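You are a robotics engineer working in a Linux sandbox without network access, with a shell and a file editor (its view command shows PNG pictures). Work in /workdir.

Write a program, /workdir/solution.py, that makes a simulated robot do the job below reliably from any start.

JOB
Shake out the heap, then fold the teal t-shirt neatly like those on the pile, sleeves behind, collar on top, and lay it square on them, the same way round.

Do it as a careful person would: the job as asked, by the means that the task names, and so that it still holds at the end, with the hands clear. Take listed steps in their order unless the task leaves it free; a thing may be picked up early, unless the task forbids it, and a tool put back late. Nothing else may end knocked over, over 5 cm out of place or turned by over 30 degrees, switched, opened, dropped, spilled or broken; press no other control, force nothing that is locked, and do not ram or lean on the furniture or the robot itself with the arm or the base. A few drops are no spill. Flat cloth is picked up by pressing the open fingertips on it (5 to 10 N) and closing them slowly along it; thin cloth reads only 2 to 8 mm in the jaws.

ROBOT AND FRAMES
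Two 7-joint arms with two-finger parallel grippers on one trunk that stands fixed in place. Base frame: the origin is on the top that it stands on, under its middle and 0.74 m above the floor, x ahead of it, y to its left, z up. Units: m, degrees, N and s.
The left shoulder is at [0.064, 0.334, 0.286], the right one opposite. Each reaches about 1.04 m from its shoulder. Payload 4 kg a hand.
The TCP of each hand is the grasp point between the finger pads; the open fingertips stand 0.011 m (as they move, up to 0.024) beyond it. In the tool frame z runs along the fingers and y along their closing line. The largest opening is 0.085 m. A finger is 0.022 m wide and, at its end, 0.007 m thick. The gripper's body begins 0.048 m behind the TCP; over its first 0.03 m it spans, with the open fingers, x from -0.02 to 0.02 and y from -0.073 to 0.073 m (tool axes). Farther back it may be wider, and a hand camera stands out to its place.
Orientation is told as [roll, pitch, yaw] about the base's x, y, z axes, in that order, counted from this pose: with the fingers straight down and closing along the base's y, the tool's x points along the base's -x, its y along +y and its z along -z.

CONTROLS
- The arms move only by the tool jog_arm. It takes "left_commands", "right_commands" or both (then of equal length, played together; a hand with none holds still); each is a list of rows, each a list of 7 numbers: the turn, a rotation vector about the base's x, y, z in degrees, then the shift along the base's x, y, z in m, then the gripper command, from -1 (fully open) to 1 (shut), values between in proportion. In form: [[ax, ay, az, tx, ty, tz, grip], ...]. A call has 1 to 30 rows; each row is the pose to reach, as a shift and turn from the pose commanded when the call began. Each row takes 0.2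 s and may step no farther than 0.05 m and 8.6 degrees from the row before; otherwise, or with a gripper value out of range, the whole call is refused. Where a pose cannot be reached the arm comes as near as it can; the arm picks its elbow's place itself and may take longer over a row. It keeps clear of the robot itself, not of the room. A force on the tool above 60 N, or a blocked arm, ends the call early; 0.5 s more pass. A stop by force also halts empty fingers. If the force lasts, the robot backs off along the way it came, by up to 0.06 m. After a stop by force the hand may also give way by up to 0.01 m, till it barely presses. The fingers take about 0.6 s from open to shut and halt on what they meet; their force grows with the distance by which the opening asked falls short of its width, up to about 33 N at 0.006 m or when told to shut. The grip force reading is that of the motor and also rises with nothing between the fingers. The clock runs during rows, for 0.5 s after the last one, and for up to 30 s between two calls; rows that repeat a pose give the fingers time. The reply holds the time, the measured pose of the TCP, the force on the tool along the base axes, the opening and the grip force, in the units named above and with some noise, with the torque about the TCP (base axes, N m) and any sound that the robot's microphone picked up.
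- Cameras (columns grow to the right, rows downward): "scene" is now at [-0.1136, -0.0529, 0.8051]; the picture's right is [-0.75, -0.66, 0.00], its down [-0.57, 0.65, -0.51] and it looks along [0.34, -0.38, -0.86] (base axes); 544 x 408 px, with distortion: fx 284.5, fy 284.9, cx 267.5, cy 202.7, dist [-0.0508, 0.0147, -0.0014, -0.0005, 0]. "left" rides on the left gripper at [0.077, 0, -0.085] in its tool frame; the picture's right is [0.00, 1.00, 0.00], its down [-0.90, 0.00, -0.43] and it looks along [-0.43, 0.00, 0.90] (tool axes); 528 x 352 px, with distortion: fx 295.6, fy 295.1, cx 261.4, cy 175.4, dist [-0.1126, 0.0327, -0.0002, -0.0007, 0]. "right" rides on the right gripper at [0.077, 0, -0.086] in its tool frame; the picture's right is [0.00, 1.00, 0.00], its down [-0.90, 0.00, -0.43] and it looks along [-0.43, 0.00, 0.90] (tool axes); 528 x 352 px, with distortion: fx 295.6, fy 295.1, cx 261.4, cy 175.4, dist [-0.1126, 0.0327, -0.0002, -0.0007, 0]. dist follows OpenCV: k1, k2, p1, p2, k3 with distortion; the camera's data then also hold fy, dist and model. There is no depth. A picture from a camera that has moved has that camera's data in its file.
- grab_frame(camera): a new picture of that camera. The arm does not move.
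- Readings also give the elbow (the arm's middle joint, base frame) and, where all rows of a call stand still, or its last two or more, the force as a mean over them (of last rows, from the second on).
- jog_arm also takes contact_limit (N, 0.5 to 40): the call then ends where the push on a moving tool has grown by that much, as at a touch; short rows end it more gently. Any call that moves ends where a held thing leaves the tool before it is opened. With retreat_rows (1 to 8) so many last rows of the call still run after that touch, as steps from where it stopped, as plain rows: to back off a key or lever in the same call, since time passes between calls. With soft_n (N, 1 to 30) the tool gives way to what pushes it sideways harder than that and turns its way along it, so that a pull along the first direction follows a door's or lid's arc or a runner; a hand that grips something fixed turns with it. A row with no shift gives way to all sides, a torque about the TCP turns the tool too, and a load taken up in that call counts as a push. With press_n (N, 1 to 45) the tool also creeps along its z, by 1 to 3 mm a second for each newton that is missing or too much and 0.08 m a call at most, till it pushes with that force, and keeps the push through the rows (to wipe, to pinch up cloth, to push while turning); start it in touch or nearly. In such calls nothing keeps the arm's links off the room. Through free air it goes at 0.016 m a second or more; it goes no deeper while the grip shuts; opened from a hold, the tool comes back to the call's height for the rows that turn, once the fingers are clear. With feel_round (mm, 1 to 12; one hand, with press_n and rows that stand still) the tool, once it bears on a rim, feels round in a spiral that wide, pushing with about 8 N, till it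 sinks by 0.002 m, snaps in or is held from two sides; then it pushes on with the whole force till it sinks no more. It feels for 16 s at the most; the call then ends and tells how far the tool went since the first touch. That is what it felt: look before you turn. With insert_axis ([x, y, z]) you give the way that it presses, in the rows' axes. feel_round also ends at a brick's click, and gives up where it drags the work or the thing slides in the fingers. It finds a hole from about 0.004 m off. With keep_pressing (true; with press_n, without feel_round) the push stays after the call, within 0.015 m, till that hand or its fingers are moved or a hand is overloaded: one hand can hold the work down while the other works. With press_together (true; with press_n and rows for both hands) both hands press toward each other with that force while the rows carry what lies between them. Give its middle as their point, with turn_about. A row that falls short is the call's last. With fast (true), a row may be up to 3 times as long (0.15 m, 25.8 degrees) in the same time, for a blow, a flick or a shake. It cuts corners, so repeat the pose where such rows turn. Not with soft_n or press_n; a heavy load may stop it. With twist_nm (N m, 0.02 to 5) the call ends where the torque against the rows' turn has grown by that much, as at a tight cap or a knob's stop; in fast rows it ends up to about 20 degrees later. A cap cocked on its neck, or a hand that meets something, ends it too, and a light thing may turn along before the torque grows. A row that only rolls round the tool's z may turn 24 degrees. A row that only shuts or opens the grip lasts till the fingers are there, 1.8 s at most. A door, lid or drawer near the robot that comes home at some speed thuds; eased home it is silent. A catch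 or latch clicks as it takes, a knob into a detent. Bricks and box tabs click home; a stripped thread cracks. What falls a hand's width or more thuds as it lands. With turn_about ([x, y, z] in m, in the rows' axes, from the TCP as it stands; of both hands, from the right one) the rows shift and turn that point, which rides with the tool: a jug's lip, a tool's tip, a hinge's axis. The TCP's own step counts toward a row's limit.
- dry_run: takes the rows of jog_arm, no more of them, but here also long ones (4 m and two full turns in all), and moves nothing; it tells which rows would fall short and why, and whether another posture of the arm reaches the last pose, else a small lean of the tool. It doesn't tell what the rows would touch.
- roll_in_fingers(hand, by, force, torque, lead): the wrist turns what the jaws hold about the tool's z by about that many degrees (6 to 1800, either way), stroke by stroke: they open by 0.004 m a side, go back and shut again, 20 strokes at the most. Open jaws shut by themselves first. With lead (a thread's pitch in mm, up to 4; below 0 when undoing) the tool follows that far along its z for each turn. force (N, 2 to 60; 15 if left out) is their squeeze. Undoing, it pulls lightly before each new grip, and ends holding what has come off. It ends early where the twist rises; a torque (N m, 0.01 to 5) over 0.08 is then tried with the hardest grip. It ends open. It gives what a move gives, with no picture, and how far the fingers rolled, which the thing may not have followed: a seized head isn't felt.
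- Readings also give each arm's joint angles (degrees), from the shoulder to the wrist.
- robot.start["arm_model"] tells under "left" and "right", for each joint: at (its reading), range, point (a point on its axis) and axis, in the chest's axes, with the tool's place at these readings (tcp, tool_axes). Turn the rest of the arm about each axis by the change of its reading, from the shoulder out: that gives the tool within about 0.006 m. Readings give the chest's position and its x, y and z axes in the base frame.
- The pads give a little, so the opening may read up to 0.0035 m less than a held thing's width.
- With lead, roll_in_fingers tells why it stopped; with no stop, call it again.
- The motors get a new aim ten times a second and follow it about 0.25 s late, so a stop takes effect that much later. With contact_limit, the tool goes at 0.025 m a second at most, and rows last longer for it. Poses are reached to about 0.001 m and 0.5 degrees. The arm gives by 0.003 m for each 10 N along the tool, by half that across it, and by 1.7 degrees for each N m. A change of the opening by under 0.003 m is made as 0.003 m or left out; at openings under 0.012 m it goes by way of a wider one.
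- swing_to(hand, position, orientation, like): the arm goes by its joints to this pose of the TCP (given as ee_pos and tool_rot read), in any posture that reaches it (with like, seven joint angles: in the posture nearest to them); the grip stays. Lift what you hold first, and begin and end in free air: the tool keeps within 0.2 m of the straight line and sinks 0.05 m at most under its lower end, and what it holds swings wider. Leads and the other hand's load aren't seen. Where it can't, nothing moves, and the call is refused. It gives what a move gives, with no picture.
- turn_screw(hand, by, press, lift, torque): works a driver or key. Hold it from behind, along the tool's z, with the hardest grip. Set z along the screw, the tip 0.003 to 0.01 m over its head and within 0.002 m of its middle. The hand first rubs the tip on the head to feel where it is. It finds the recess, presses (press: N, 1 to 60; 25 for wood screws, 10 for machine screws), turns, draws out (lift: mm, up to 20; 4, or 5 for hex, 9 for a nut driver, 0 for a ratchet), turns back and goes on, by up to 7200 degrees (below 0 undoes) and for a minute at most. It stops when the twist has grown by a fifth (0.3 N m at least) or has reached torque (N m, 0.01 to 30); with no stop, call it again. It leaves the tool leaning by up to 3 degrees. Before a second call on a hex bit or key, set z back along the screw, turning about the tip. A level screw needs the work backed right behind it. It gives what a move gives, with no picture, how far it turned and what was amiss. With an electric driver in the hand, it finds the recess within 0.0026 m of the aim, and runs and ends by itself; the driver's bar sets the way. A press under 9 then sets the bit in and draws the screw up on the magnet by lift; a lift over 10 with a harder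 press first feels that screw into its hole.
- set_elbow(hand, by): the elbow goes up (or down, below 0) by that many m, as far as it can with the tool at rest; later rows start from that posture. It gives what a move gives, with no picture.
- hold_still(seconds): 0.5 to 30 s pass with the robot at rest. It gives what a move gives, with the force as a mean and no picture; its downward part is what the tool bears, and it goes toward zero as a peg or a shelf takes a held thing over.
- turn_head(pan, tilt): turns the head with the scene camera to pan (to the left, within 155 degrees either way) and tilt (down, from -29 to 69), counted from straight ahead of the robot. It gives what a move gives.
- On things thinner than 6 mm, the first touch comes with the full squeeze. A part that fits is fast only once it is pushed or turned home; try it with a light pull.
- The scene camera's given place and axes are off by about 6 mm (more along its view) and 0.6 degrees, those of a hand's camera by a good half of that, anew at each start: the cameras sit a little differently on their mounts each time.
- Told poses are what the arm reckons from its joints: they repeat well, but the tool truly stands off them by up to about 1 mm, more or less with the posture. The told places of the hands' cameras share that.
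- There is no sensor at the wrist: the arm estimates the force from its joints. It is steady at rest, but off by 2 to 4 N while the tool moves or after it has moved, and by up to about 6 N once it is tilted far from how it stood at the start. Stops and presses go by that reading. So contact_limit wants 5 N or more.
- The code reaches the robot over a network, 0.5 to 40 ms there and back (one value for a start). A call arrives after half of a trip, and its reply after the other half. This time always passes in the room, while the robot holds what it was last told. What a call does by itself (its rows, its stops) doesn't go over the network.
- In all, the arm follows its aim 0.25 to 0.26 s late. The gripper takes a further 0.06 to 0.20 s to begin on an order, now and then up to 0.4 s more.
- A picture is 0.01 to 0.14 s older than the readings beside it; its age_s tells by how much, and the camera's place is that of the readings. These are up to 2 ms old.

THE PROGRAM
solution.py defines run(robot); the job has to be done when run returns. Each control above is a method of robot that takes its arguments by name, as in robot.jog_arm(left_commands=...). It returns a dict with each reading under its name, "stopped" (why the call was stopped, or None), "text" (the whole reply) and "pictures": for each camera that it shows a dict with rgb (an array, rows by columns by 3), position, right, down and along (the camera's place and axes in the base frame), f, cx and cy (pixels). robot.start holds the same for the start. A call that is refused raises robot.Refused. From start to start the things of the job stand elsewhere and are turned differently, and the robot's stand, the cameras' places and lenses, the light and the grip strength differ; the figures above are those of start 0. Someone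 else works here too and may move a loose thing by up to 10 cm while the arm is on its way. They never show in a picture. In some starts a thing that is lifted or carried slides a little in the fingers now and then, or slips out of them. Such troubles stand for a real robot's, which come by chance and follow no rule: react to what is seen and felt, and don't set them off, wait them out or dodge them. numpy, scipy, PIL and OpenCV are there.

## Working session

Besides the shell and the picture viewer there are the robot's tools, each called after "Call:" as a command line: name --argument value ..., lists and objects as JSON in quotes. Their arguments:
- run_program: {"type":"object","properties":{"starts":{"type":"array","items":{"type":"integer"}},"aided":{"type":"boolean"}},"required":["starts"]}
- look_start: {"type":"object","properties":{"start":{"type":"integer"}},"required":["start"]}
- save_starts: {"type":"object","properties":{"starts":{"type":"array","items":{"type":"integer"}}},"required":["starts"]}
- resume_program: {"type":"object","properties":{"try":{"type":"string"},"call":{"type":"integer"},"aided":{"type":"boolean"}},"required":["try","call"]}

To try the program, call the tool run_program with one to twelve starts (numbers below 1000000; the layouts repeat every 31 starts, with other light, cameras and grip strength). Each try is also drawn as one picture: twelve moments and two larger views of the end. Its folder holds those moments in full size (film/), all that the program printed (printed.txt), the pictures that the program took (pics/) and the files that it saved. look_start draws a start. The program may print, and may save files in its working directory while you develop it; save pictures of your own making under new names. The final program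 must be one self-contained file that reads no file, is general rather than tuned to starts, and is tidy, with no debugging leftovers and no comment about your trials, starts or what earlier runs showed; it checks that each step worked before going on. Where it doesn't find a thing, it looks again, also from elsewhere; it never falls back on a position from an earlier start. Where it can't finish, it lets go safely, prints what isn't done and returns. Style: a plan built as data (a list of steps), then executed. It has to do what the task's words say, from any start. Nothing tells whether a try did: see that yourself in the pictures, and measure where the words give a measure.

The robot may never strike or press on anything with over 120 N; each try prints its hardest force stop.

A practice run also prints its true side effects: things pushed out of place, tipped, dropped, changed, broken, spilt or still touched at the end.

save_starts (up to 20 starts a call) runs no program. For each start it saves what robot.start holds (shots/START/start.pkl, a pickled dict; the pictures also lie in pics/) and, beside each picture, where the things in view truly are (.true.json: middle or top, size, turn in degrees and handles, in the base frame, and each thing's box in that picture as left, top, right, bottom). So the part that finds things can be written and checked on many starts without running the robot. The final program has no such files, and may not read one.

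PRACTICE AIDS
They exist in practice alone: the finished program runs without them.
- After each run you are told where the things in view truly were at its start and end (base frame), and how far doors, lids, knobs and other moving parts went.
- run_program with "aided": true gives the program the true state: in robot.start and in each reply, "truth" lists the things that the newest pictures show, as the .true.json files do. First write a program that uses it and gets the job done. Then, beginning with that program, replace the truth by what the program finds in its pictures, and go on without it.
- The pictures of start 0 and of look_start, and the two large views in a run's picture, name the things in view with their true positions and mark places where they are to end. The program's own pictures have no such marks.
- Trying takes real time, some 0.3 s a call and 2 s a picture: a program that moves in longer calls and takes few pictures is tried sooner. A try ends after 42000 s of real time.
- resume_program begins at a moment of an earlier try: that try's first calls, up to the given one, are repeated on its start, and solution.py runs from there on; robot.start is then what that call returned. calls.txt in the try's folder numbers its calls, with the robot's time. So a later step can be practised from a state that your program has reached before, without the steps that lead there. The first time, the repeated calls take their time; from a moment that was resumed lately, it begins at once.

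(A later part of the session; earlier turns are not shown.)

```bash
cd /workdir/src; cat f_steps.py | head -520
```

```text
# ---------------------------------------------------------------- the steps

STRETCH_FORCE = 5.0
SHAKE = [(0.1, -0.03), (-0.01, 0.005)] * 2 + [(0.0, 0.0)] * 3       # out and up, row by row
MOVED = 0.03
OPEN_AREA = 0.11            # a shirt that covers this much lies open enough to tell its ends
PRINT_AREA = 0.002          # of the print on a folded shirt, at the least
DOT_AREA = 0.0003           # this much of its lower dots shows that the front is up
PRINT_REACH = 0.24          # from the hem to just beyond the lowest dot
BODY = np.arange(0.23, 0.39, 0.02)          # s between the sleeves and the hem
WIDER = 0.014               # the most that the folded shirt may be, before it is lifted, than the pile
DRIFT = 0.005               # a shirt that is carried round comes down so far to the right


def bounds(points, margin):
    """Points round a cloud of points, a margin out from it."""
    ways = heading(np.arange(0, 360, 15))
    return points[(points @ ways.T).argmax(0)] + margin * ways


def collar_points(frame, s):
    """Where to take a shirt by its collar, which lies at s and points along the frame."""
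    return [Corner(frame.at(s, side * COLLAR_HOLD / 2), -heading(frame.angle)) for side in (1, -1)]


def centred(box, outline, print_frame, widest):
    """A folded shirt's box, set midway between its sides at the fold and drawn partway to its print."""
    s, t = box.of(outline)
    left, right = (np.percentile(side * t[s < -box.length / 4], 92) for side in (1, -1))
    box = replace(box, origin=box.at(0.0, (left - right) / 2), width=left + right)
    spare = max(widest - box.width, 0) / 2
    aside = np.clip(0.7 * box.of(print_frame.at(-box.length / 4))[1], -spare, spare)
    turn = np.clip(wrap(print_frame.angle - box.angle) / 2, -6, 6)
    return replace(box, origin=box.at(0.0, aside), angle=box.angle + turn)


class Job:
    """What is known of the scene, and the steps that the plan is made of."""

    def __init__(self, robot):
        self.rig = Rig(robot)
        self.table = self.pile = self.pile_view = None
        self.home = None            # where the pile stood before it was drawn nearer
        self.place = None           # where it has to stand for both hands to reach it
        self.around = None          # points round the shirt, as last seen or laid
        self.shaken_lay = None      # where to lay it once it is shaken out
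        self.flat_lays = {}         # where to lay it for folding, going forward or not
        self.view = None            # the newest view from above
        self.laid = None            # the frame along which it was last laid, from the hem
        self.flat = None            # the shirt's own frame, once it lies flat
        self.outline = None         # its edge, but for what the pile confuses
        self.folded = None          # its box, once it is folded
        self.taut = None            # how much of a hem's width it was last held by
        self.collar = None          # two points to take it by, should it have to be unfolded
        self.stackings = 0          # how often it was laid on the pile since it was folded
        self.on_pile = False        # whether its hem half lies on the pile
        self.deeper = 0.0           # how much farther in to pinch, after a miss

    # ---- looking

    def look(self, points, angle=0.0, height=CLOTH_HEIGHT, shun=None):
        hand = self.rig.stand_over(points, shun)
        middle = (points.min(0) + points.max(0)) / 2
        self.view = TopView(self.rig.picture(hand), Frame(middle, angle), height)
        return self.view, hand

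    def survey(self):
        """Find the table and all teal cloth with the head's camera; gives points round the cloth."""
        rig = self.rig
        pan, tilt = rig.state['head pan, tilt']
        for turn in (None, 0, 50, -50, 100, -100):
            if turn is not None:
                rig.travel({hand: rig.rests(hand)[-1] for hand in HANDS})
                rig.call('turn_head', pan=float(np.clip(pan + turn, -150, 150)), tilt=tilt)
            picture = rig.picture('scene')
            view = TopView(picture, Frame(np.zeros(2), 0.0), 0.02, half=1.0, cell=0.005)
            cloth = np.any([np.zeros_like(view.clear)] + view.pieces(view.teal), 0)
            if view.area(cloth) > 0.025 and norm(np.ptp(view.xy[cloth], axis=0)) > 0.3:
                self.table = self.table or find_table(picture)
                return bounds(view.xy[cloth], 0.04)
        raise Trouble("I can't see the heap and the pile")

    def folded_in(self, view, near, least_print=DOT_AREA):
        """The cells of the folded, printed shirt that lies nearest to a place."""
        found = [whole for whole in view.garments()
                 if view.area(whole & view.printed) > least_print and view.area(whole) < 0.075]
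        if not found:
            raise Trouble("I can't make out a folded shirt")
        return min(found, key=lambda whole: norm(view.xy[whole].mean(0) - near))

    def look_for_folded(self, points, near, angle=0.0, height=0.03, least_print=DOT_AREA):
        """A view of a folded shirt and its cells; if one hand doesn't make it out, the other looks."""
        view, hand = self.look(points, angle, height)
        with suppress(Trouble):
            return view, self.folded_in(view, near, least_print)
        view, _ = self.look(bounds(points, 0.06), angle, height, shun=hand)
        return view, self.folded_in(view, near, least_print)

    def pile_stands(self, view):
        """Whether there is still cloth all over the pile's place."""
        return view.area(view.covered_by(self.pile, -0.02) & view.clear & ~view.cloth) < 0.0045

    def measure_pile(self, near):
        """Find the pile's edges from above and, the first time, its height by touch."""
        view, whole = self.look_for_folded(ring(near, 0.19), near, least_print=PRINT_AREA)
        near = view.xy[whole].mean(0)
        top = self.pile.top if self.pile else self.rig.feel_height(near)
        if top < 0.01:
            raise Trouble("the pile isn't where I saw it", 'find')
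        view = TopView(view.picture, view.frame, 0.7 * top)
        whole = self.folded_in(view, near)
        to_collar = view.xy[whole].mean(0) - view.xy[whole & view.printed].mean(0)
        self.pile = replace(fit_box(view.outline(whole), bearing(to_collar), 20), top=top)
        self.pile_view = TopView(view.picture, self.pile, top, half=0.13)

    def loose_in(self, view):
        """The pieces of cloth that lie off the pile, with the pile's cells if they touch that."""
        pile = view.covered_by(self.pile, 0.012)
        return [part for part in view.pieces(view.cloth) if view.area(part & ~pile) > 0.004]

    def shirt_in(self, view):
        parts = self.loose_in(view)
        if not parts:
            raise Trouble("I can't see the shirt", 'find')
        return parts[0]

    def look_at_shirt(self, angle=0.0, height=CLOTH_HEIGHT):
        """A view of the whole shirt, taken anew from elsewhere if some of its edge is hidden."""
        shun, looks = None, []
        for allowed in (0.04, 0.08, 1):
            view, hand = self.look(self.around, angle, height, shun)
            shirt = self.shirt_in(view)
            loose = shirt & ~view.covered_by(self.pile, 0.012)
            self.around = bounds(view.xy[shirt if self.on_pile else loose], 0.03)
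            rim = view.morph(loose, cv2.MORPH_DILATE, 0.006) & ~view.morph(shirt, cv2.MORPH_DILATE, 0.002)
            looks.append(((~view.clear[rim]).mean(), view, shirt))
            if looks[-1][0] < allowed:
                break
            shun = hand if shun is None else None
        _, view, shirt = min(looks, key=lambda look: look[0])
        outline = view.outline(shirt)
        self.view, self.outline = view, outline[~view.sample(view.covered_by(self.pile, 0.01), outline)]
        return view, shirt

    def front_is_up(self, view, shirt, hem):
        """Whether the print's lower dots show where they can't be the pile's; s runs from the hem."""
        s, t = hem.of(view.xy)
        own = ~view.covered_by(self.pile, 0.03) | (s < PRINT_REACH) & (np.abs(t) < 0.1)
        return view.area(view.lower_print & shirt & own) > DOT_AREA

    def out(self, side, station):
        """How far the flat shirt's edge lies from its axis."""
        s, t = self.flat.of(self.outline)
        return farthest(side * t, s, station)

    def middles(self, stations):
        """Points midway between the shirt's sides."""
        t = np.array([(self.out(1, s) - self.out(-1, s)) / 2 for s in stations])
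        if np.isfinite(t).sum() < 2:
            raise Trouble("I can't make out the shirt's sides", 'unfold')
        return self.flat.at(stations, t)[np.isfinite(t)]

    def align(self, points):
        """Run the shirt's axis through some points, and start it at the collar."""
        s, t = self.flat.of(points)
        slope = np.mean((s - s.mean()) * t) / (s.var() + 0.0005)
        axis = Frame(self.flat.at(s.mean(), t.mean()), self.flat.angle + np.degrees(np.arctan(slope)))
        self.flat = Frame(axis.at(axis.of(self.outline)[0].min()), axis.angle)

    def align_strip(self):
        if self.on_pile:
            self.align(np.vstack([self.middles(np.arange(0.04, 0.11, 0.015))] + [self.laid.origin] * 2))
        else:
            self.align(self.middles(np.arange(0.05, 0.39, 0.02)))

    def sleeve_tips(self):
        """The outermost points near the collar of the shirt as it was laid."""
        s, t = self.laid.of(self.outline)
        return [Corner(self.outline[np.argmax(side * t + 0.35 * s - (s < s.max() - 0.2))],
                       heading(self.laid.angle - 110 * side)) for side in (1, -1)]

    def hem_corners(self):
        """The left and the right corner of the hem, as seen from outside the shirt."""
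        s, t = self.laid.of(self.outline)
        for weight in (1.3, 0.6, 0.2):      # of being low against being far out
            hem = np.array([self.outline[np.argmax(side * t - weight * s - (s > s.min() + 0.12))]
                            for side in (1, -1)])
            if 0.17 < norm(hem[0] - hem[1]) < 0.5:
                return hem
        raise Trouble("the hem doesn't lie out straight", 'shake')

    def hem_at(self, side, least):
        """How far along the shirt one of its hem's corners lies."""
        s, t = self.flat.of(self.outline)
        return s[np.argmax(np.where(side * t > least, s + side * t, -1))]

    def shift_under(self, hand, xy):
        """By about how much the cloth round a point lies otherwise than in the last view."""
        then = self.view
        now = TopView(self.rig.picture(hand), Frame(xy, 0.0), then.height, half=0.1)
        seen = now.clear & then.sample(then.clear & ~then.covered_by(self.pile, 0.02), now.xy)
        differ = (now.teal != then.sample(then.teal, now.xy)) & seen & ~now.covered_by(self.pile, 0.02)
        return 2 * now.cell * ndimage.distance_transform_edt(differ)[norm(now.xy - xy) < 0.04].max()

    def off_edge(self, xy):
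        """A pinch, moved over the cloth if its fingers would straddle the pile's edge."""
        view = self.view
        free = (view.morph(view.cloth, cv2.MORPH_ERODE, 0.01) & (self.pile.outside(view.xy) > 0.045)
                & (norm(view.xy - xy) < 0.06))
        if -0.01 < self.pile.outside(xy) < 0.045 and free.any():
            return min(view.xy[free], key=lambda spot: norm(spot - xy))
        return xy

    def farthest_corners(self, view, shirt):
        """The two corners of a heap that lie farthest apart."""
        off_pile = ~view.covered_by(self.pile, 0.02)
        free = [corner for corner in corners(view.outline(shirt)) if view.sample(off_pile, corner.point)]
        if len(free) < 2:
            free = corners(view.outline(shirt & off_pile))
        if len(free) < 2:
            raise Trouble("I can't see two corners to take the shirt by", 'find')
        return max(itertools.combinations(free, 2), key=lambda pair: norm(pair[0].point - pair[1].point))

    # ---- handling

    def hold(self):
        """The middle between the hands, the way that they face and their distance."""
        left, right = (self.rig.pose(hand)[:3] for hand in HANDS)
        return np.array([*(left + right) / 2, bearing(left - right) - 90, norm(left - right)])

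    def route_on(self, keys):
        """A route that goes on from where the hands are, with the cameras on the same sides."""
        for hand, track in keys.items():
            pose = self.rig.pose(hand)
            turn = 180 * round((pose[3] - track[0].yaw) / 180)
            here = Key(pose[:3], pose[3], lean=pose[4:], freedom='fixed')
            keys[hand] = [here] + [replace(key, yaw=key.yaw + turn) for key in track]
        return solve(keys, self.pile, turns=(0,))

    def stretch(self, lay):
        """Draw the hands apart till the cloth is taut; gives the hold."""
        for attempt in range(4):
            hold = self.hold()
            wider = hold_keys([[*hold[:4], lay.width + 0.1]])
            self.rig.play(self.rig.rows(self.route_on(wider), 1), contact_limit=STRETCH_FORCE)
            self.check_hold(HANDS, 'drawn taut')
            if self.hold()[4] > 0.93 * lay.width or attempt and self.hold()[4] < hold[4] + 0.012:
                break
        return self.hold()

    def check_hold(self, hands, when):
        if not all(self.rig.holds(hand) for hand in hands):
            raise Trouble(f'the shirt slipped out as it was {when}', 'shake')

    def shake(self, hold, slack):
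        rows, frame = {}, Frame(np.zeros(2), hold[3])
        way = np.sign(frame.of(EASIEST - hold[:2])[0]) or 1.0
        for hand, inward in zip(HANDS, (-slack / 2, slack / 2)):
            moves = [lifted(frame.at(way * out, inward), up) for out, up in SHAKE]
            rows[hand] = np.r_[self.rig.pose(hand), 0] + np.pad(moves, ((0, 0), (0, 4)))
        self.rig.arrive(rows, fast=True)
        self.check_hold(HANDS, 'shaken')

    def grasp(self, route, firm=True):
        """Go over a route's pinches, see that the cloth is still there and take it."""
        self.rig.approach(route)
        for hand, keys in route.keys.items():
            if self.shift_under(hand, keys[1].point[:2]) > MOVED:
                raise Trouble('the shirt has been moved', 'find')
        self.rig.pinch(route, firm)

    def shake_and_lay(self, lay, route, lift_count):
        """Pick the shirt up by two points, draw it taut, shake it and lay it down."""
        rig = self.rig
        self.grasp(route)
        self.laid, self.collar, self.on_pile = None, None, False
        self.around = bounds(lay.frame.at(*mirrored(FLAT_EDGE * [lay.run / SHIRT_LENGTH, 1]).T), 0.04)
        rig.follow(route, 2, lift_count)
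        rig.raise_elbows()
        hold = self.stretch(lay) if lay.width > COLLAR_HOLD else self.hold()
        for _ in range(1 if hold[4] > 0.25 else 2):
            self.shake(hold, 0.012)
        rig.follow(self.route_on(lay.held_at(hold[4] - 0.008).lay_keys(self.pile, hold[3])), 1)
        self.laid = lay.frame
        return hold[4]

    def shake_by(self, corners, *lays):
        grips = np.array([self.off_edge(corner.point + (0.022 + self.deeper) * corner.inward) for corner in corners])
        options = [(lay, *lay.route(order, self.pile, 60)) for lay in lays for order in (grips, grips[::-1])]
        self.shake_and_lay(*min(options, key=lambda option: option[0].cost + option[1].cost))

    def run_tracks(self, tracks, firm=True):
        route = solve_either(tracks, self.pile)
        self.grasp(route, firm)
        self.rig.follow(route, 2)

    def push_pile(self, goal):
        route = solve_either([push_track(self.pile, goal)])
        self.rig.approach(route)
        self.rig.follow(route, 1)
        self.pile = replace(self.pile, origin=self.pile.at(self.pile.of(goal.origin)[0]))

    def let_go(self):
        """Put down what the hands hold, open them and raise them clear of the cloth."""
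        rig = self.rig
        holding = [hand for hand in HANDS if rig.holds(hand)]
        keys = {}
        for hand in HANDS:
            pose = rig.pose(hand)
            here = Key(pose[:3], pose[3], rig.state[hand + '_width'] + 0.03 * (rig.gap[hand] == 0), pose[4:])
            keys[hand] = [here] * 3 + [replace(here, point=lifted(pose[:2], max(pose[2], HOVER)))]
            if hand in holding:
                low = replace(here, point=lifted(pose[:2], min(pose[2], 0.1)), gap=0.0)
                keys[hand] = [low] + release_keys(low, 0.035)
        rig.play(rig.rows(self.route_on(keys), 1))
        if holding:
            self.around = ring(np.mean([rig.pose(hand)[:2] for hand in holding], 0), 0.3)

    # ---- steps

    def rest(self):
        if not self.rig.travel({hand: self.rig.rests(hand)[2] for hand in HANDS}):
            raise Trouble("the arms don't get to their rests")

    def calibrate(self):
        points = self.survey()
        for hand in HANDS:
            home = SHOULDER[hand][:2]
            out = points[np.argmin(np.abs(norm(points - home) - 0.4) + 0.5 * norm(points - points.mean(0)))] - home
            self.rig.calibrate(hand, home + np.clip(norm(out), 0.36, 0.44) * unit(out))

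    def find(self):
        points = self.survey()
        view, _ = self.look(points, height=0.03)
        if not (self.pile and self.pile_stands(view)):
            near = (self.pile or view.frame).origin
            view, whole = self.look_for_folded(points, near, least_print=PRINT_AREA)
            self.measure_pile(view.xy[whole].mean(0))
        if self.folded and not self.loose_in(view):
            self.on_pile = True
            raise Trouble('the shirt has come down on the pile', 'top')
        if self.collar:
            self.laid, self.collar, self.on_pile = None, None, False
        self.around = bounds(view.xy[self.shirt_in(view) & ~view.covered_by(self.pile, 0.025)], 0.04)
        self.place = plan_pile_place(self.pile)
        self.flat_lays = plan_flat_lays(self.table, self.pile, self.place)
        self.shaken_lay = self.flat_lays and plan_shaken_lay(self.table, self.pile, self.flat_lays)
        if not self.shaken_lay:
            raise Trouble('there is no room to spread the shirt')

    def unstack(self):
        place = folded_place(self.pile, self.flat)
        self.run_tracks(carry_tracks(like(self.pile, self.pile), place, self.pile, self.deeper), firm=False)
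        self.around, self.on_pile = ring(place.origin, 0.18), False
        self.look_at_shirt(place.angle)
        self.collar = collar_points(place, place.of(self.outline)[0].max() - 0.008)

    def unfold(self):
        """Lift the shirt by its collar and lay it out at full length."""
        lays = [lay.from_collar(shift) for lay in self.flat_lays.values() for shift in (0, 0.06, 0.12)]
        self.shake_by(self.collar, *lays)

    def shake_out(self):
        view, shirt = self.look_at_shirt()
        loose = shirt & ~view.covered_by(self.pile, 0.012)
        if not self.laid and view.area(loose) > OPEN_AREA:
            self.laid = Frame(view.frame.origin, hem_way(view, loose) + 180)
        if self.laid:
            self.shake_by(self.sleeve_tips(), replace(self.shaken_lay, drop=SHAKEN_DROP[0]))
        else:
            self.shake_by(self.farthest_corners(view, shirt), self.shaken_lay)

    def spread(self):
        view, shirt = self.look_at_shirt(self.laid.angle)
        if not self.pile_stands(view):
            raise Trouble('the pile has been moved', 'find')
        hem = self.hem_corners()
        face_up = self.front_is_up(view, shirt, Frame(hem.mean(0), bearing(hem[0] - hem[1]) - 90))
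        _, lay, route, count = spreads(hem, face_up, self.flat_lays, self.pile, self.deeper)
        if not lay or route.cost > 3 * TOO_HARD:
            front_near = self.shaken_lay.forward == face_up
            self.shaken_lay = plan_shaken_lay(self.table, self.pile, self.flat_lays, front_near) or self.shaken_lay
            raise Trouble('the hem lies where the hands cannot get at it', 'shake')
        self.taut = self.shake_and_lay(lay, route, count) / lay.width
        self.flat, self.laid = lay.frame, Frame(lay.frame.at(lay.run), lay.frame.angle + 180)
        self.on_pile = bool(raised_by(self.pile, lay.frame))

    def measure_flat(self):
        view, shirt = self.look_at_shirt(self.flat.angle)
        way = hem_way(view, shirt & (self.on_pile | ~view.covered_by(self.pile, 0.012)), self.flat.angle, 0.04)
        if abs(way - self.flat.angle) > 20:
            self.laid = Frame(self.laid.origin, way + 180)
            raise Trouble("it wasn't held by its hem", 'shake')
        self.align(self.flat.at(BODY))
        for _ in range(2):
            lower = [self.laid.origin] * 3 if self.on_pile else self.middles(BODY)
            self.align(np.vstack([[find_neck(self.outline, self.flat)] * 3, lower]))
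        outs = np.array([[self.out(side, s) for s in (0.06, 0.12, 0.18, 0.25, 0.3, 0.36)] for side in (1, -1)])
        least = np.array([0.11, 0.155, 0.135, 0.135, 0.135, 0.13]) - raised_by(self.pile, self.flat) / 2
        narrow = (outs.mean(0) < least).any() or (outs[:, 1:3] < [0.14, 0.115]).any()
        length = np.mean([self.hem_at(side, 0.1) for side in (1, -1)]) + raised_by(self.pile, self.flat)
        if length < 0.38 or narrow or abs(self.taut - 1) > 0.11:
            raise Trouble("the shirt doesn't lie flat", 'shake')
        s, t = self.flat.of(view.xy)
        if view.area(view.printed & shirt & (s < 0.22) & (np.abs(t) < 0.1)) > PRINT_AREA / 2:
            raise Trouble('the shirt lies face up', 'shake' if self.on_pile else 'spread')

    def edge(self, side, station, crease):
        """Where a side's edge can be pinched on the table, and the crease to fold it about."""
        out = np.nan_to_num(self.out(side, station), nan=0.13)
        s, t = self.flat.of(self.table.within(self.flat.at(station, side * out), 0.006))
        return s, side * t - self.deeper, crease

    def insets(self, side):
        """How far inside the pile's edge to crease at the sleeve and at the hem.

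        The creases open again as the folded shirt hangs, the more so the longer the sleeve lies.
        """
        if self.on_pile:
            return 0.021 if side > 0 else 0.028, 0.018
        more = np.interp(np.nan_to_num(self.out(side, SLEEVE_AT)), (0.19, 0.225), (0, 0.005))
        return 0.015 + more, 0.005 + more

    def fold_side(self, side):
        hem, edges = self.hem_at(side, 0.1), []
        for s, seen_at, inset in zip((SLEEVE_AT, hem - 0.018), (0.18, hem - 0.038), self.insets(side)):
            crease = self.pile.width / 2 - inset
            wide = self.out(-side, seen_at) - crease            # the other side, if it is folded
            if abs(wide) < 0.035 and not self.on_pile:
                crease -= 0.7 * wide
            edges.append(self.edge(side, s, crease))
        self.run_tracks(side_tracks(self.flat, side, edges, self.pile), firm=False)
        self.collar = collar_points(Frame(self.flat.origin, self.flat.angle + 180), 0.0)
        self.look_at_shirt(self.flat.angle)

    def trim(self):
        """Tuck in what still sticks out beyond the strip's sides."""
        def excess(side, s):
            return np.nan_to_num(self.out(side, s)) - half - ground(self.pile, self.flat.at(s)) / 2

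        half = self.pile.width / 2
        for _ in range(2):
            if not self.on_pile:
                self.align(self.middles(BODY))
            most, side, station = max((excess(side, s), side, s)
                                      for side in (1, -1) for s in np.arange(0.04, 0.42, 0.01))
            if most < 0.01:
                return
            edge = self.edge(side, station, half - 0.015)
            self.run_tracks(side_tracks(self.flat, side, [edge], self.pile), firm=False)
            self.look_at_shirt(self.flat.angle)

    def fold_half(self):
        self.align_strip()
        s, t = self.flat.of(self.outline)
        shoulders = []
        for side in (1, -1):
            edge = np.nan_to_num(self.out(side, 0.05), nan=1)
            out = min(np.clip(edge - 0.014, *SHOULDERS_OUT), edge - 0.004)
            shoulders.append((s[np.abs(t - side * out) < 0.003].min() + self.deeper / 2, side * out))
        self.run_tracks(half_tracks(self.flat, shoulders, self.pile))
        middle = self.pile if self.on_pile else Frame(self.flat.at(FOLDED_AT), self.flat.angle)
        self.around, self.stackings = ring(middle.origin, 0.18), 0
        self.collar = collar_points(middle, self.pile.length / 2)

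    def fetch_pile(self):
        """See where the pile stands now, and draw it nearer if one hand can't reach it there."""
        before = self.pile
        self.measure_pile(before.origin)
        if norm(self.pile.origin - before.origin) > MOVED:
            self.place = plan_pile_place(self.pile)
        if abs(self.pile.of(self.place.origin)[0]) > 0.04:
            self.home = self.home or self.pile
            self.push_pile(self.place)
            self.measure_pile(self.pile.origin)

    def measure_folded(self):
        view, _ = self.look_at_shirt(self.flat.angle, 0.018)
        outline = view.outline(self.folded_in(view, self.flat.at(FOLDED_AT)))
        box = fit_box(outline, self.flat.angle)
        self.collar = collar_points(box, box.length / 2)
        longer, wider = box.length - self.pile.length - LONGER, box.width - self.pile.width
        if not (-0.021 < longer < 0.027 and -0.05 < wider < WIDER):
            raise Trouble("it hasn't come out the size of those on the pile", 'unfold')
        self.folded = centred(box, outline, view.locate(self.pile_view, box)[0], self.pile.width + WIDER)

    def look_at_stack(self):
        """The frame of the shirt on the pile, how unlike the pile's print it is, and the edge round both."""
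        pile = self.pile
        self.around, self.on_pile = ring(pile.origin, 0.19), True
        self.collar = collar_points(pile, pile.length / 2)
        view, whole = self.look_for_folded(self.around, pile.origin, pile.angle, pile.top + 0.018)
        return *view.locate(self.pile_view, pile), view.outline(whole)

    def measure_stacked(self):
        pile, (top, _, outline) = self.pile, self.look_at_stack()
        if pile.outside(outline).max() > 0.06:
            raise Trouble('it hangs over the pile', 'find')
        s, end = pile.of(outline)[0], pile.length / 2
        fold, collar = np.clip(s.min(), -end - 0.008, -end), max(s.max() - 0.01, end + LONGER)
        box = Box(pile.at((fold + collar) / 2), pile.angle, collar - fold, pile.width)
        self.folded = centred(box, outline, top, pile.width + WIDER)

    def stack(self):
        goal = self.pile if self.on_pile else replace(self.pile, origin=self.pile.at(0.0, DRIFT))
        self.run_tracks(carry_tracks(self.folded, goal, self.pile, self.deeper), firm=False)
        self.stackings += 1

    def check_stack(self):
        """A shirt that is off its place is laid down once more; one that is out of shape is folded anew."""
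        top, misfit, outline = self.look_at_stack()
        along, aside = self.pile.of(top.at(np.array([0.0, self.pile.length / 2])))
        placing = {"it lies off the pile's edges": abs(aside[0]) / 0.028,
                   "its collar isn't in the middle": abs(aside[1]) / 0.034,
                   'it lies askew': abs(wrap(top.angle - self.pile.angle)) / 10}
        faults = {**placing, "it isn't smooth": misfit / 0.33,
                  'something sticks out': self.pile.outside(outline).max() / 0.027,
                  'it is too wide': (np.ptp(self.pile.of(outline)[1]) - self.pile.width) / 0.034,
                  'its fold is in the wrong place': abs(along[0] - 0.012) / 0.038}
```

```bash
cd /workdir/src; sed -n 520,540p f_steps.py; cat g_plan.py; cat e_routes.py
```

```text
                  'its fold is in the wrong place': abs(along[0] - 0.012) / 0.038}
        worst = max(faults, key=faults.get)
        if max(placing.values()) > 0.85 and self.stackings < 2:
            raise Trouble(worst, 'top')
        if faults[worst] > 1:
            raise Trouble(worst)

    def return_pile(self):
        for _ in range(2):
            if self.home is None or abs(self.pile.of(self.home.origin)[0]) < 0.04:
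                return
            self.push_pile(self.home)
            pile = self.pile
            view, whole = self.look_for_folded(ring(pile.origin, 0.19), pile.origin, pile.angle, pile.top)
            self.pile = replace(pile, origin=view.xy[whole].mean(0))


# ---------------------------------------------------------------- the plan

@dataclass
class Step:
    name: str
    aim: str
    action: object
    fallback: str               # the step to go back to, unless the trouble names another
    arguments: tuple = ()
    needed: object = bool       # whether the job, as it stands, calls for the step


def beside_pile(job):
    """Where there is no room beside it, the shirt is folded on the pile itself."""
    return not job.on_pile


def carried_there(job):
    return job.collar and job.on_pile and not raised_by(job.pile, job.flat)


PLAN = [
    Step('ready', 'bring the arms into their working posture', Job.rest, 'cameras'),
    Step('cameras', "find how the hands' cameras sit", Job.calibrate, 'find'),
    Step('find', 'find the heap and the pile', Job.find, 'find'),
    Step('unstack', 'take a badly folded shirt off the pile', Job.unstack, 'find', needed=carried_there),
    Step('unfold', 'undo a fold that went wrong', Job.unfold, 'shake', needed=lambda job: job.collar),
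    Step('shake', 'shake out the heap', Job.shake_out, 'shake'),
    Step('room', 'have the pile where it stood', Job.return_pile, 'spread', needed=lambda job: job.home),
    Step('spread', 'lay the shirt out face down', Job.spread, 'shake'),
    Step('measure', 'see that it lies flat', Job.measure_flat, 'shake'),
    Step('left side', 'fold one side and its sleeve onto the back', Job.fold_side, 'measure', (1,)),
    Step('right side', 'fold the other side onto the back', Job.fold_side, 'unfold', (-1,)),
    Step('trim', 'tuck in what sticks out', Job.trim, 'half'),
    Step('half', 'fold it in half, collar on top', Job.fold_half, 'unfold'),
    Step('fetch', 'have the pile within reach of both hands', Job.fetch_pile, 'fetch', needed=beside_pile),
    Step('size', "see that it has the pile's size", Job.measure_folded, 'unfold', needed=beside_pile),
    Step('top', 'see how it lies on the pile', Job.measure_stacked, 'unfold', needed=lambda job: job.on_pile),
    Step('stack', 'lift it by its fold and lay it square on the pile', Job.stack, 'size'),
    Step('check', 'see that it lies square on the pile', Job.check_stack, 'unstack'),
    Step('return', 'leave the pile where it stood', Job.return_pile, 'return', needed=lambda job: job.home),
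    Step('clear', 'take the hands away', Job.rest, 'clear'),
]
MOST_SETBACKS = 15
PATIENCE = 1800             # seconds, after which a setback ends the work


def attempt(job, step):
    try:
        if step.needed(job):
            step.action(job, *step.arguments)
    except (ValueError, IndexError) as error:       # an edge was measured where none is to be seen
        raise Trouble("I can't make sense of what I see", 'find') from error


def run(robot):
    job, names = Job(robot), [step.name for step in PLAN]
    index = setbacks = 0
    while index < len(PLAN):
        step = PLAN[index]
        try:
            attempt(job, step)
            index, job.deeper = index + 1, 0.0
        except Trouble as trouble:
            setbacks += 1
            with suppress(Trouble):
                job.let_go()
            if setbacks > MOST_SETBACKS or job.rig.state['time_s'] > PATIENCE:
                with suppress(Trouble):
                    job.return_pile()
                left = [later.aim for later in PLAN[index:] if later.needed(job)]
                print(f'Giving up, as {trouble}. Not done:', '; '.join(left))
                return
            if isinstance(trouble, Missed) and job.deeper < 0.03:
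                job.deeper += 0.012
            else:
                index, job.deeper = names.index(trouble.then or step.fallback), 0.0


# ---------------------------------------------------------------- routes
# A flat shirt's frame has its origin at the neck, with s running to the hem.
# That of a folded one has it in the middle, with s running to the collar.

SHIRT_LENGTH = 0.43
HEM_HOLD, SLEEVE_HOLD, COLLAR_HOLD = 0.305, 0.43, 0.128     # between the hands, with the cloth taut
SHAKEN_DROP = 0.39, 0.31                    # how far it hangs from the sleeves, at most and at least
EASIEST = np.array([0.42, 0.0])             # the middle of what both hands reach
PINCH_GAP = 0.045
TIP_HEIGHT, LAID_HEIGHT = 0.03, 0.037       # of the TCP, as it is about to pinch and to let go
SLEEVE_AT = 0.11                            # s at which a sleeve is taken
SHOULDERS_OUT = 0.057, 0.067                # t at which a shoulder is taken, least and most
LONGER = 0.014                              # the folded shirt, collar and all, than the pile looks
FOLD_TAKES = 0.029                          # of the length of its upper half
CARRY_OUT = 0.06                            # t at which the folded shirt is taken
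CARRY_SCOOP = 9                             # the wrists lean back to get one finger under its fold
LANDING_LEANS = (30, 20), (30, 20), (25, 20), (20, 10), (15, 0)     # back and apart, as they lay it down


def ground(pile, xy, margin=0.0):
    return pile.top if np.min(pile.outside(xy)) < margin else 0.0


def fingertips(xy, yaw, gap):
    return Frame(xy, yaw).at(0.0, np.array([-1, 1]) * (gap / 2 + 0.004))


def beside(pile, xy, inward, gap):
    """A pinch, moved along its closing line till both fingertips come down beside the pile."""
    for shift in sorted(np.arange(-0.021, 0.045, 0.003), key=abs):
        if (pile.outside(fingertips(xy + shift * inward, bearing(inward) + 90, gap)) > 0.015).all():
            return xy + shift * inward
    return xy


def pinch_keys(pile, xy, yaw, gap=PINCH_GAP, slack=0.0, thickness=0.0, slide=(0.0, 0.0)):
    low = ground(pile, fingertips(xy, yaw, gap), 0.012) + thickness + TIP_HEIGHT
    return [Key(point, yaw, gap, freedom='pinch', slack=slack, slide=np.array(slide))
            for point in (lifted(xy + slide, max(HOVER, low + 0.12)), lifted(xy, low))]


def release_keys(last, gap, away=(0.0, 0.0)):
    """Open the fingers, sweep the cloth's edge flat with them and rise."""
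    opened = replace(last, gap=gap)
    return [opened] + [replace(opened, point=last.point + lifted(away, z))
                       for z in (0.0, HOVER - TIP_HEIGHT)]


def hold_keys(holds, step=0.045):
    """Keys for both hands from rows of middle x, y, z, the way faced and the hands' distance."""
    keys = {hand: [] for hand in HANDS}
    for *middle, facing, distance in holds:
        for hand, side in zip(HANDS, (0.5, -0.5)):
            point = middle + lifted(side * distance * heading(facing + 90), 0.0)
            keys[hand].append(Key(point, facing + 90, step=step))
    return keys


def blend(start, goal):
    """Holds that lead from one to another in short strides, turning the short way."""
    change = np.array(goal, float) - start
    change[3] = wrap(change[3])
    count = int(max(norm(change[:3]) / 0.16, abs(change[3]) / 40)) + 1
    return [start + change * (i + 1) / count for i in range(count)]


def within_reach(hold, least=0.335, most=0.9):
    """A hold, moved till it is neither close to a shoulder nor far from one."""
    hold = np.array(hold)
    for hand, (key,) in hold_keys([hold]).items():
        out = key.point[:2] - SHOULDER[hand][:2]
        hold[:2] += max(least - norm(out), 0) * unit(out)
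    for shoulder in SHOULDER.values():
        out = hold[:2] - shoulder[:2]
        hold[:2] -= max(norm(out) - most, 0) * unit(out)
    return hold


def joined(*parts):
    return {hand: [key for part in parts for key in part[hand]] for hand in parts[0]}


def arch_keys(first, goal, rise, lean, sweep=0.03):
    """Carry an edge over in an arch from a key, and let it go with the wrist leaning ahead."""
    start, keys = first.point + lifted(first.slide, 0.0), []
    way = goal + TIP_HEIGHT * UP - start
    ahead = unit(way[:2])
    for share, up in ((0.08, 0.45), (0.3, 0.88), (0.55, 1.0), (0.82, 0.62), (1, 0)):
        point = start + way * [share, share, np.sqrt(share)] + up * rise * UP
        keys.append(Key(point, first.yaw, lean=share * lean * ahead, step=0.03, sense=1 - 2 * share))
    return keys + release_keys(keys[-1], 0.022, sweep * ahead)


@dataclass
class Lay:
    """Laying a hanging shirt down along a frame, from where its low end first touches."""
    frame: Frame
    forward: bool       # whether the hands move the way that they face
    drop: float         # how far the shirt hangs down
    run: float          # how far the hands travel
    width: float        # between the hands
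    narrowed: float     # the most of that at the end
    low: float          # the height at which they let go
    cost: float = 0.0

    def facing(self):
        return self.frame.angle + (0 if self.forward else 180)

    def lift_keys(self, grips, pile, slack):
        """Pinch two points (the left hand's first) and raise the shirt by them till it hangs."""
        line = grips[0] - grips[1]
        raised = np.array([*np.mean(grips, 0), 0.15, bearing(line) - 90, norm(line)])
        hang = [*self.frame.at(0.13), self.drop + 0.045, self.facing(), norm(line)]
        pinches = {hand: pinch_keys(pile, xy, bearing(line), slack=slack) for hand, xy in zip(HANDS, grips)}
        rising = {hand: [replace(key, slack=0.7 * slack)] for hand, (key,) in hold_keys([raised]).items()}
        return joined(pinches, rising, hold_keys(blend(raised, hang)))

    def lay_keys(self, pile, near=0.0):
        facing = near + wrap(self.facing() - near)
        holds = [[*self.frame.at(0.0), self.drop + 0.04, facing, self.width]]
        for share in (0, 0.25, 0.5, 0.77, 1):
            height = (self.drop + 0.01) * (1 - share) + self.low * share ** 3
            width = self.width - max(self.width - self.narrowed, 0) * share ** 3
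            holds.append([*self.frame.at(min(share * max(self.run, self.drop - 0.02), self.run)),
                          height, facing, width])
        keys = hold_keys(holds, 0.04)
        ahead = heading(self.frame.angle)
        for track in keys.values():
            for key in track:
                key.point[2] = max(key.point[2], ground(pile, key.point[:2], 0.025) + LAID_HEIGHT)
            track[-2].lean, track[-1].lean = 15 * ahead, 30 * ahead
            track += release_keys(track[-1], 0.03, 0.025 * ahead)
        return keys

    def route(self, grips, pile, slack):
        """The whole way from the pinch to letting go, and how many of its keys are the lift."""
        lift = self.lift_keys(grips, pile, slack)
        keys = joined(lift, self.lay_keys(pile, lift['left'][-1].yaw - 90))
        return solve(keys, pile), len(lift['left'])

    def held_at(self, width):
        """The lay at the hands' true distance: by sleeves that are still tucked in, the shirt hangs longer."""
        drop = np.interp(width, (0.32, 0.39), SHAKEN_DROP) if self.width == SLEEVE_HOLD else self.drop
        return replace(self, width=width, drop=drop)

    def from_collar(self, shift):
        """The lay that puts the shirt so much farther on, held by its collar instead of its hem."""
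        frame = Frame(self.frame.at(self.run + shift), self.frame.angle + 180)
        return Lay(frame, not self.forward, self.drop - 0.01, self.run - 0.03, COLLAR_HOLD, np.inf,
                   self.low, self.cost + 150 * shift)


def raised_by(pile, flat):
    """How high the hem half of a flat shirt lies."""
    return ground(pile, flat.at(0.28))


def side_tracks(flat, side, edges, pile):
    """Fold a side onto the back by one or two points of its edge: rows of s, t and the crease's t."""
    tracks, gap, inward = [], 0.042, heading(flat.angle - 90 * side)
    step = raised_by(pile, flat)
    pull = (0.005 + step / 3) * (len(edges) - 1)
    for (s, out, crease), apart in zip(edges, (-pull, pull)):
        start = beside(pile, flat.at(s, side * (out - 0.005)), inward, gap)
        flap = max(side * flat.of(start)[1] - crease - gap / 2, 0)
        way = max(2 * flap + gap / 2, out - crease)
        goal = start + way * inward + apart * heading(flat.angle)
        level = np.interp(pile.outside(goal), (0.01, 0.08), (step, 0))
        keys = pinch_keys(pile, start, flat.angle, gap, slide=gap / 2 * inward)
        tracks.append(keys + arch_keys(keys[-1], lifted(goal, level + 0.015), min(0.05, 0.7 * way), 35))
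    return tracks


def half_tracks(flat, shoulders, pile):
    """Fold the collar half onto the hem half by the shoulders, given as (s, t).

    If the hem half lies on the pile, it is first drawn back till the fold meets the pile's edge.
    """
    tracks, step = [], raised_by(pile, flat)
    for s, t in shoulders:
        grip = s + 0.014
        keys = pinch_keys(pile, flat.at(grip, t), flat.angle + 90)
        goal, rise = flat.at(2 * (pile.length + LONGER + FOLD_TAKES) - grip, t), 0.09
        if step:
            free = pile.length - grip - 0.003
            yaw = keys[0].yaw + wrap(pile.angle - flat.angle)
            back, up = (free + 0.042) * heading(55)
            keys += [Key(lifted(flat.at(grip + 0.02, t), step + 0.12), yaw, step=0.03),
                     Key(lifted(pile.at(-pile.length / 2 - back, t), step + TIP_HEIGHT + up), yaw, step=0.02)]
            goal, rise = pile.at(free + 0.004 - pile.length / 2, t), 0.03
        tracks.append(keys + arch_keys(keys[-1], lifted(goal, step + 0.022), rise, 0, sweep=0.035))
    return tracks


def like(pile, frame):
    """The box of a shirt that is folded like those on the pile."""
    return Box(frame.origin, frame.angle, pile.length + LONGER, pile.width)


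def folded_place(pile, flat):
    return like(pile, Frame(flat.at(FOLDED_AT), flat.angle))


def carry_tracks(folded, goal, pile, deeper=0.0):
    """Lift the folded shirt by its fold and draw it over a box, collar end first."""
    out, inset, length = min(CARRY_OUT, folded.width / 2 - 0.018), 0.02 + deeper, folded.length
    grip, top, apart = inset - length / 2, length + pile.top + 0.035, 2 * out + 0.006
    first, last = length / 2 - 0.035, inset + 0.014 - length / 2
    holds = [np.array([*folded.at(grip + share * length), z, folded.angle, apart])
             for share, z in ((0.05, ground(pile, folded.origin) + 0.45 * length), (0.3, top))]
    across = blend(holds[-1], [*goal.at(first), top - 0.012, goal.angle, apart])
    holds += [within_reach(hold) for hold in across[:-1]] + across[-1:]
    for s, z in ((first - 0.012, length - 0.01), (0.002, 0.64 * length), (last + 0.03, 0.08), (last, 0.042)):
        holds.append([*goal.at(s), goal.top + z, holds[-1][3], apart])
    tracks, back = [], -heading(goal.angle)
    for track, side in zip(hold_keys(holds, 0.03).values(), (1, -1)):
        keys = pinch_keys(pile, folded.at(grip, side * out), folded.angle + 90, 0.055, thickness=0.012)
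        for key in keys:
            key.lean = -CARRY_SCOOP * heading(folded.angle)
        for key, (lean, splay) in zip(track[-5:], LANDING_LEANS):
            key.lean, key.stiff = lean * back + splay * side * heading(goal.angle + 90), 0.022
        tracks.append(keys + track + release_keys(track[-1], 0.03, 0.035 * back))
    return tracks


def push_track(pile, goal):
    """Slide the pile along its length to a goal, with the open fingertips behind its lowest shirt."""
    way = np.sign(pile.of(goal.origin)[0])
    start, end = (box.at(-way * (box.length / 2 + room)) for box, room in ((pile, 0.035), (goal, 0.004)))
    behind = -way * heading(pile.angle)
    points = ([lifted(start + 0.02 * behind, HOVER)] + list(lifted(np.linspace(start, end, 4), 0.021))
              + [lifted(end + 0.02 * behind, 0.021), lifted(end + 0.05 * behind, HOVER)])
    return [Key(point, pile.angle, FULL_GAP, 25 * behind, 'pinch', step=0.025) for point in points]


# ---------------------------------------------------------------- where to do it

def mirrored(points):
    return np.array([(s, side * t) for s, t in points for side in (1, -1)])


NECK_AT = 0.035                             # from where the hands start to lay the shirt
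FLAT_EDGE = np.array([(0, 0.055), (0.04, 0.13), (0.11, 0.215), (0.17, 0.2), (0.22, 0.16),
                      (0.29, 0.16), (0.36, 0.16), (0.42, 0.16)]) + [NECK_AT, 0]
FLAT_GRIPS = mirrored([(0.03, 0.07), (0.11, 0.215), (0.4, 0.15), (0.48, 0.07)]) + [NECK_AT, 0]
FOLDED_AT = 0.38                            # s of the middle of the folded shirt
FOLDED_EDGE = mirrored([(-0.115, 0.095), (0, 0.095), (0.115, 0.095), (0.115, 0)]) + [NECK_AT + FOLDED_AT, 0]
SHAKEN_RUN, SHAKEN_END = 0.29, 0.34         # the hands' way, and their distance at its end
DRAPED_RUN, DRAPED_END = 0.41, 0.28         # the same, laying it flat over the pile
HEM_BEYOND = 0.04, 0.025                    # how far past the pile's end they go then
SHAKEN_EDGE = np.array([(0.0, 0.15), (0.04, 0.16), (0.12, 0.16), (0.2, 0.16), (SHAKEN_RUN, 0.17)])
SHAKEN_HEM = mirrored([(0.042, 0.152)])


class Places:
    """Frames all over the table, in rows that follow the pile, with what speaks against each."""

    def __init__(self, table, pile, edge, grips, forward, turn):
        ticks = np.arange(-45, 46) * 0.02
        origins = pile.at(ticks[:, None], ticks[None, :]).reshape(-1, 2)
        origins = origins[(table.outside(origins) < 0.02) & (origins[:, 0] > 0) & (norm(origins) < 0.8)]
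        angles = wrap(pile.angle + np.arange(0, 360, 10))
        self.origins = np.repeat(origins, len(angles), 0)
        self.angles = np.tile(angles, len(origins))
        middle = Frame(self.origins, self.angles).at(edge[:, 0].mean())
        askew = np.abs(wrap(self.angles + (0 if forward else 180) - 0.5 * bearing(middle)))
        keep = (askew < turn) & (table.outside(middle) < -0.1) & (middle[:, 0] > 0.1)
        self.origins, self.angles = self.origins[keep], self.angles[keep]
        self.cloth, held = self.points(mirrored(np.vstack([edge, edge[1::2] / [1, 3]]))), self.points(grips)
        reach = np.stack([norm(held - SHOULDER[hand][:2]) for hand in HANDS])
        s, t = Frame(self.origins[:, None], self.angles[:, None]).of(POSTS[:, :2])
        beside = np.max([np.abs(t) - np.interp(s, *edge.T), edge[0, 0] - s, s - edge[-1, 0]], 0)
        self.cost = ((askew[keep] / 70) ** 2 + (norm(middle[keep] - EASIEST) / 0.3) ** 2
                     + ramp(table.outside(self.cloth), -0.04, 0.04).sum(-1)
                     + 2 * ramp(beside - POSTS[:, 2], 0.05, -0.01).sum(-1)
                     + (ramp(reach, 0.3, 0.13) + ramp(reach, 0.55, 0.75)).min(0).sum(-1)
                     + 0.3 * ramp(reach, 0.6, 0.95).max(0).sum(-1)
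                     + ramp(norm(held[..., None, :] - POSTS[:, :2]) - POSTS[:, 2], 0.13, 0.05).sum((-1, -2)))

    def points(self, local):
        return Frame(self.origins[:, None], self.angles[:, None]).at(*local.T)

    def best(self, count, apart):
        """Some of the cheapest frames that aren't much alike, with their costs."""
        cost, found = self.cost.copy(), []
        while len(found) < count and np.isfinite(cost).any():
            i = cost.argmin()
            found.append((Frame(self.origins[i], self.angles[i]), cost[i]))
            cost[(norm(self.origins - self.origins[i]) < apart)
                 & (np.abs(wrap(self.angles - self.angles[i])) < 15)] = np.inf
        return found


def cheapest(candidates, cost_of):
    """The candidate with the least sum of its given and its worked out cost."""
    best, least = None, np.inf
    for candidate, cost in candidates:
        if cost + 2.5 < least:
            cost += cost_of(candidate, least - cost)
            if cost < least:
                best, least = candidate, cost
    return best, least


def plan_pile_place(pile):
    """Where both hands reach the pile: as it stands, or else drawn nearer along its length."""
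    def effort(place, _):
        landing = [track[-8:] for track in carry_tracks(like(pile, place), place, place)]
        pushes = [] if place is pile else [push_track(pile, place), push_track(place, pile)]
        return 2 * solve_either(landing, place).cost + sum(solve_either([push]).cost for push in pushes)
    nearer = [(replace(pile, origin=pile.at(-way)), 2 + 25 * way) for way in np.arange(0.1, 0.36, 0.05)]
    return cheapest([(pile, 0.0)] + nearer, effort)[0]


def frames_over_pile(table, pile):
    """Frames that put the hem half square on the pile and its corners just beyond, with their costs."""
    frames = []
    for beyond, aside, turn in itertools.product(HEM_BEYOND, (0.0, 0.008, -0.008), (0, -3, 3, -6, 6)):
        middle = Frame(pile.at(0.0, aside), pile.angle + turn)
        frame = Frame(middle.at(pile.length / 2 + beyond - DRAPED_RUN), middle.angle)
        tips = frame.at(*mirrored([(NECK_AT + SLEEVE_AT, 0.2), (DRAPED_RUN - 0.01, 0.14)]).T)
        frames.append((frame, 8 + 2 * HEM_BEYOND.index(beyond) + (aside / 0.008) ** 2 + (turn / 4) ** 2
                       + (np.maximum(table.outside(tips) / 0.015 + 0.7, 0) ** 2).sum()))
    return sorted(frames, key=lambda pair: pair[1])[:10]


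def plan_flat_lay(table, pile, place, forward):
    """Where to fold: clear of the pile if there is room, else with the hem half square on it."""
    def lay_at(frame):
        if raised_by(pile, frame):
            return Lay(frame, forward, SHIRT_LENGTH, DRAPED_RUN, HEM_HOLD, DRAPED_END, LAID_HEIGHT)
        return Lay(frame, forward, SHIRT_LENGTH, SHIRT_LENGTH, HEM_HOLD, np.inf, LAID_HEIGHT)

    def effort(frame, enough):
        lay, flat = lay_at(frame), Frame(frame.at(NECK_AT), frame.angle)
        cost = solve(lay.lay_keys(pile), pile).cost
        edges = [(SLEEVE_AT, 0.21, 0.08), (lay.run - 0.025, 0.155, 0.09)]
        later = [(half_tracks(flat, mirrored([(0.005, SHOULDERS_OUT[0])]), pile), pile)]
        later += [(side_tracks(flat, side, edges, pile), pile) for side in (1, -1)]
        if not raised_by(pile, flat):
            later.append((carry_tracks(folded_place(pile, flat), place, place), place))
        for tracks, obstacle in later:
            if cost < enough:
                cost += 0.5 * min(solve_either(tracks, obstacle).cost, 10 * TOO_HARD)
        return cost

    places = Places(table, pile, FLAT_EDGE, FLAT_GRIPS, forward, 85)
    places.cost += (ramp(pile.outside(places.cloth).min(-1), 0.05, 0.02)
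                    + ramp(place.outside(places.points(FOLDED_EDGE)).min(-1), 0.07, 0.04)
                    + ramp(table.outside(places.points(FOLDED_EDGE)).max(-1), -0.03, 0.01)
                    + ramp(np.abs(wrap(places.angles - pile.angle)), 110, 135))
    frame, cost = cheapest(places.best(8, 0.03), effort)
    if forward and cost > 2 * TOO_HARD:
        frame, cost = min((frame, cost), cheapest(frames_over_pile(table, pile), effort), key=lambda pair: pair[1])
    return frame and replace(lay_at(frame), cost=cost)


def plan_flat_lays(table, pile, place):
    """The best flat lay going forward and going back, unless one is far worse than the other."""
    lays = [lay for forward in (True, False) if (lay := plan_flat_lay(table, pile, place, forward))]
    return {lay.forward: lay for lay in lays if all(lay.cost < other.cost + 4 * TOO_HARD for other in lays)}


def spreads(hem, face_up, flat_lays, pile, deeper=0.0):
    """The best way to take a hem by its corners and lay the shirt face down: cost, lay, route, count.

    The corners are the left and the right one as seen from outside the shirt.
    """
    across = unit(hem[0] - hem[1])
    options, homes = [], np.array([SHOULDER[hand][:2] for hand in HANDS])
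    for order in sorted(([0, 1], [1, 0]), key=lambda order: (norm(hem[order] - homes) ** 2).sum()):
        lay = flat_lays.get(face_up == (order[0] == 0))
        if lay and all(lay.cost < option[0] for option in options):
            grips = hem + (0.005 + deeper) * heading(bearing(across) - 90) + np.outer([-0.022, 0.022], across)
            route, count = lay.route(grips[order], pile, 20)
            options.append((route.cost + lay.cost, lay, route, count))
    return min(options, key=lambda option: option[0], default=(np.inf, None, None, 0))


def plan_shaken_lay(table, pile, flat_lays, front_near=True):
    """Where to lay the shaken shirt so that its hem can be taken, whichever side is up.

    If room is short, it only has to do for the given way round that the shirt hangs.
    """
    candidates = []
    for forward in (True, False):
        places = Places(table, pile, SHAKEN_EDGE, SHAKEN_HEM, forward, 110)
        hem = places.points(mirrored([(0.04, 0.16), (0.04, 0.08), (0.04, 0.0)])[:-1])
        ends = places.points(mirrored([(SHAKEN_RUN, SHAKEN_END / 2)])[::1 if forward else -1])
        reach = norm(ends - np.array([SHOULDER[hand][:2] for hand in HANDS]))
        places.cost += (ramp(pile.outside(hem), 0.09, 0.045).sum(-1)
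                        + ramp(table.outside(hem), -0.06, 0.0).sum(-1)
                        + 0.4 * (pile.outside(places.cloth) < 0.04).sum(-1)
                        + 2 * (ramp(reach, 0.3, 0.13) + ramp(reach, 0.6, 0.8)).sum(-1))
        candidates += [(Lay(frame, forward, SHAKEN_DROP[1], SHAKEN_RUN, SLEEVE_HOLD, SHAKEN_END, 0.06), cost)
                       for frame, cost in places.best(14, 0.1)]
    best = min(flat_lays.values(), key=lambda lay: lay.cost)
    least, cramped = best.cost, raised_by(pile, best.frame)

    def effort(lay, enough):
        cost = solve(lay.lay_keys(pile), pile).cost
        faces = [lay.forward == front_near] if cramped else [False, True]
        for face_up in faces:
            if cost < enough:
                cost += (spreads(lay.frame.at(*SHAKEN_HEM.T), face_up, flat_lays, pile)[0] - least) / len(faces)
        return cost

    lay, cost = cheapest(sorted(candidates, key=lambda pair: pair[1]), effort)
    return lay and replace(lay, cost=cost)
```

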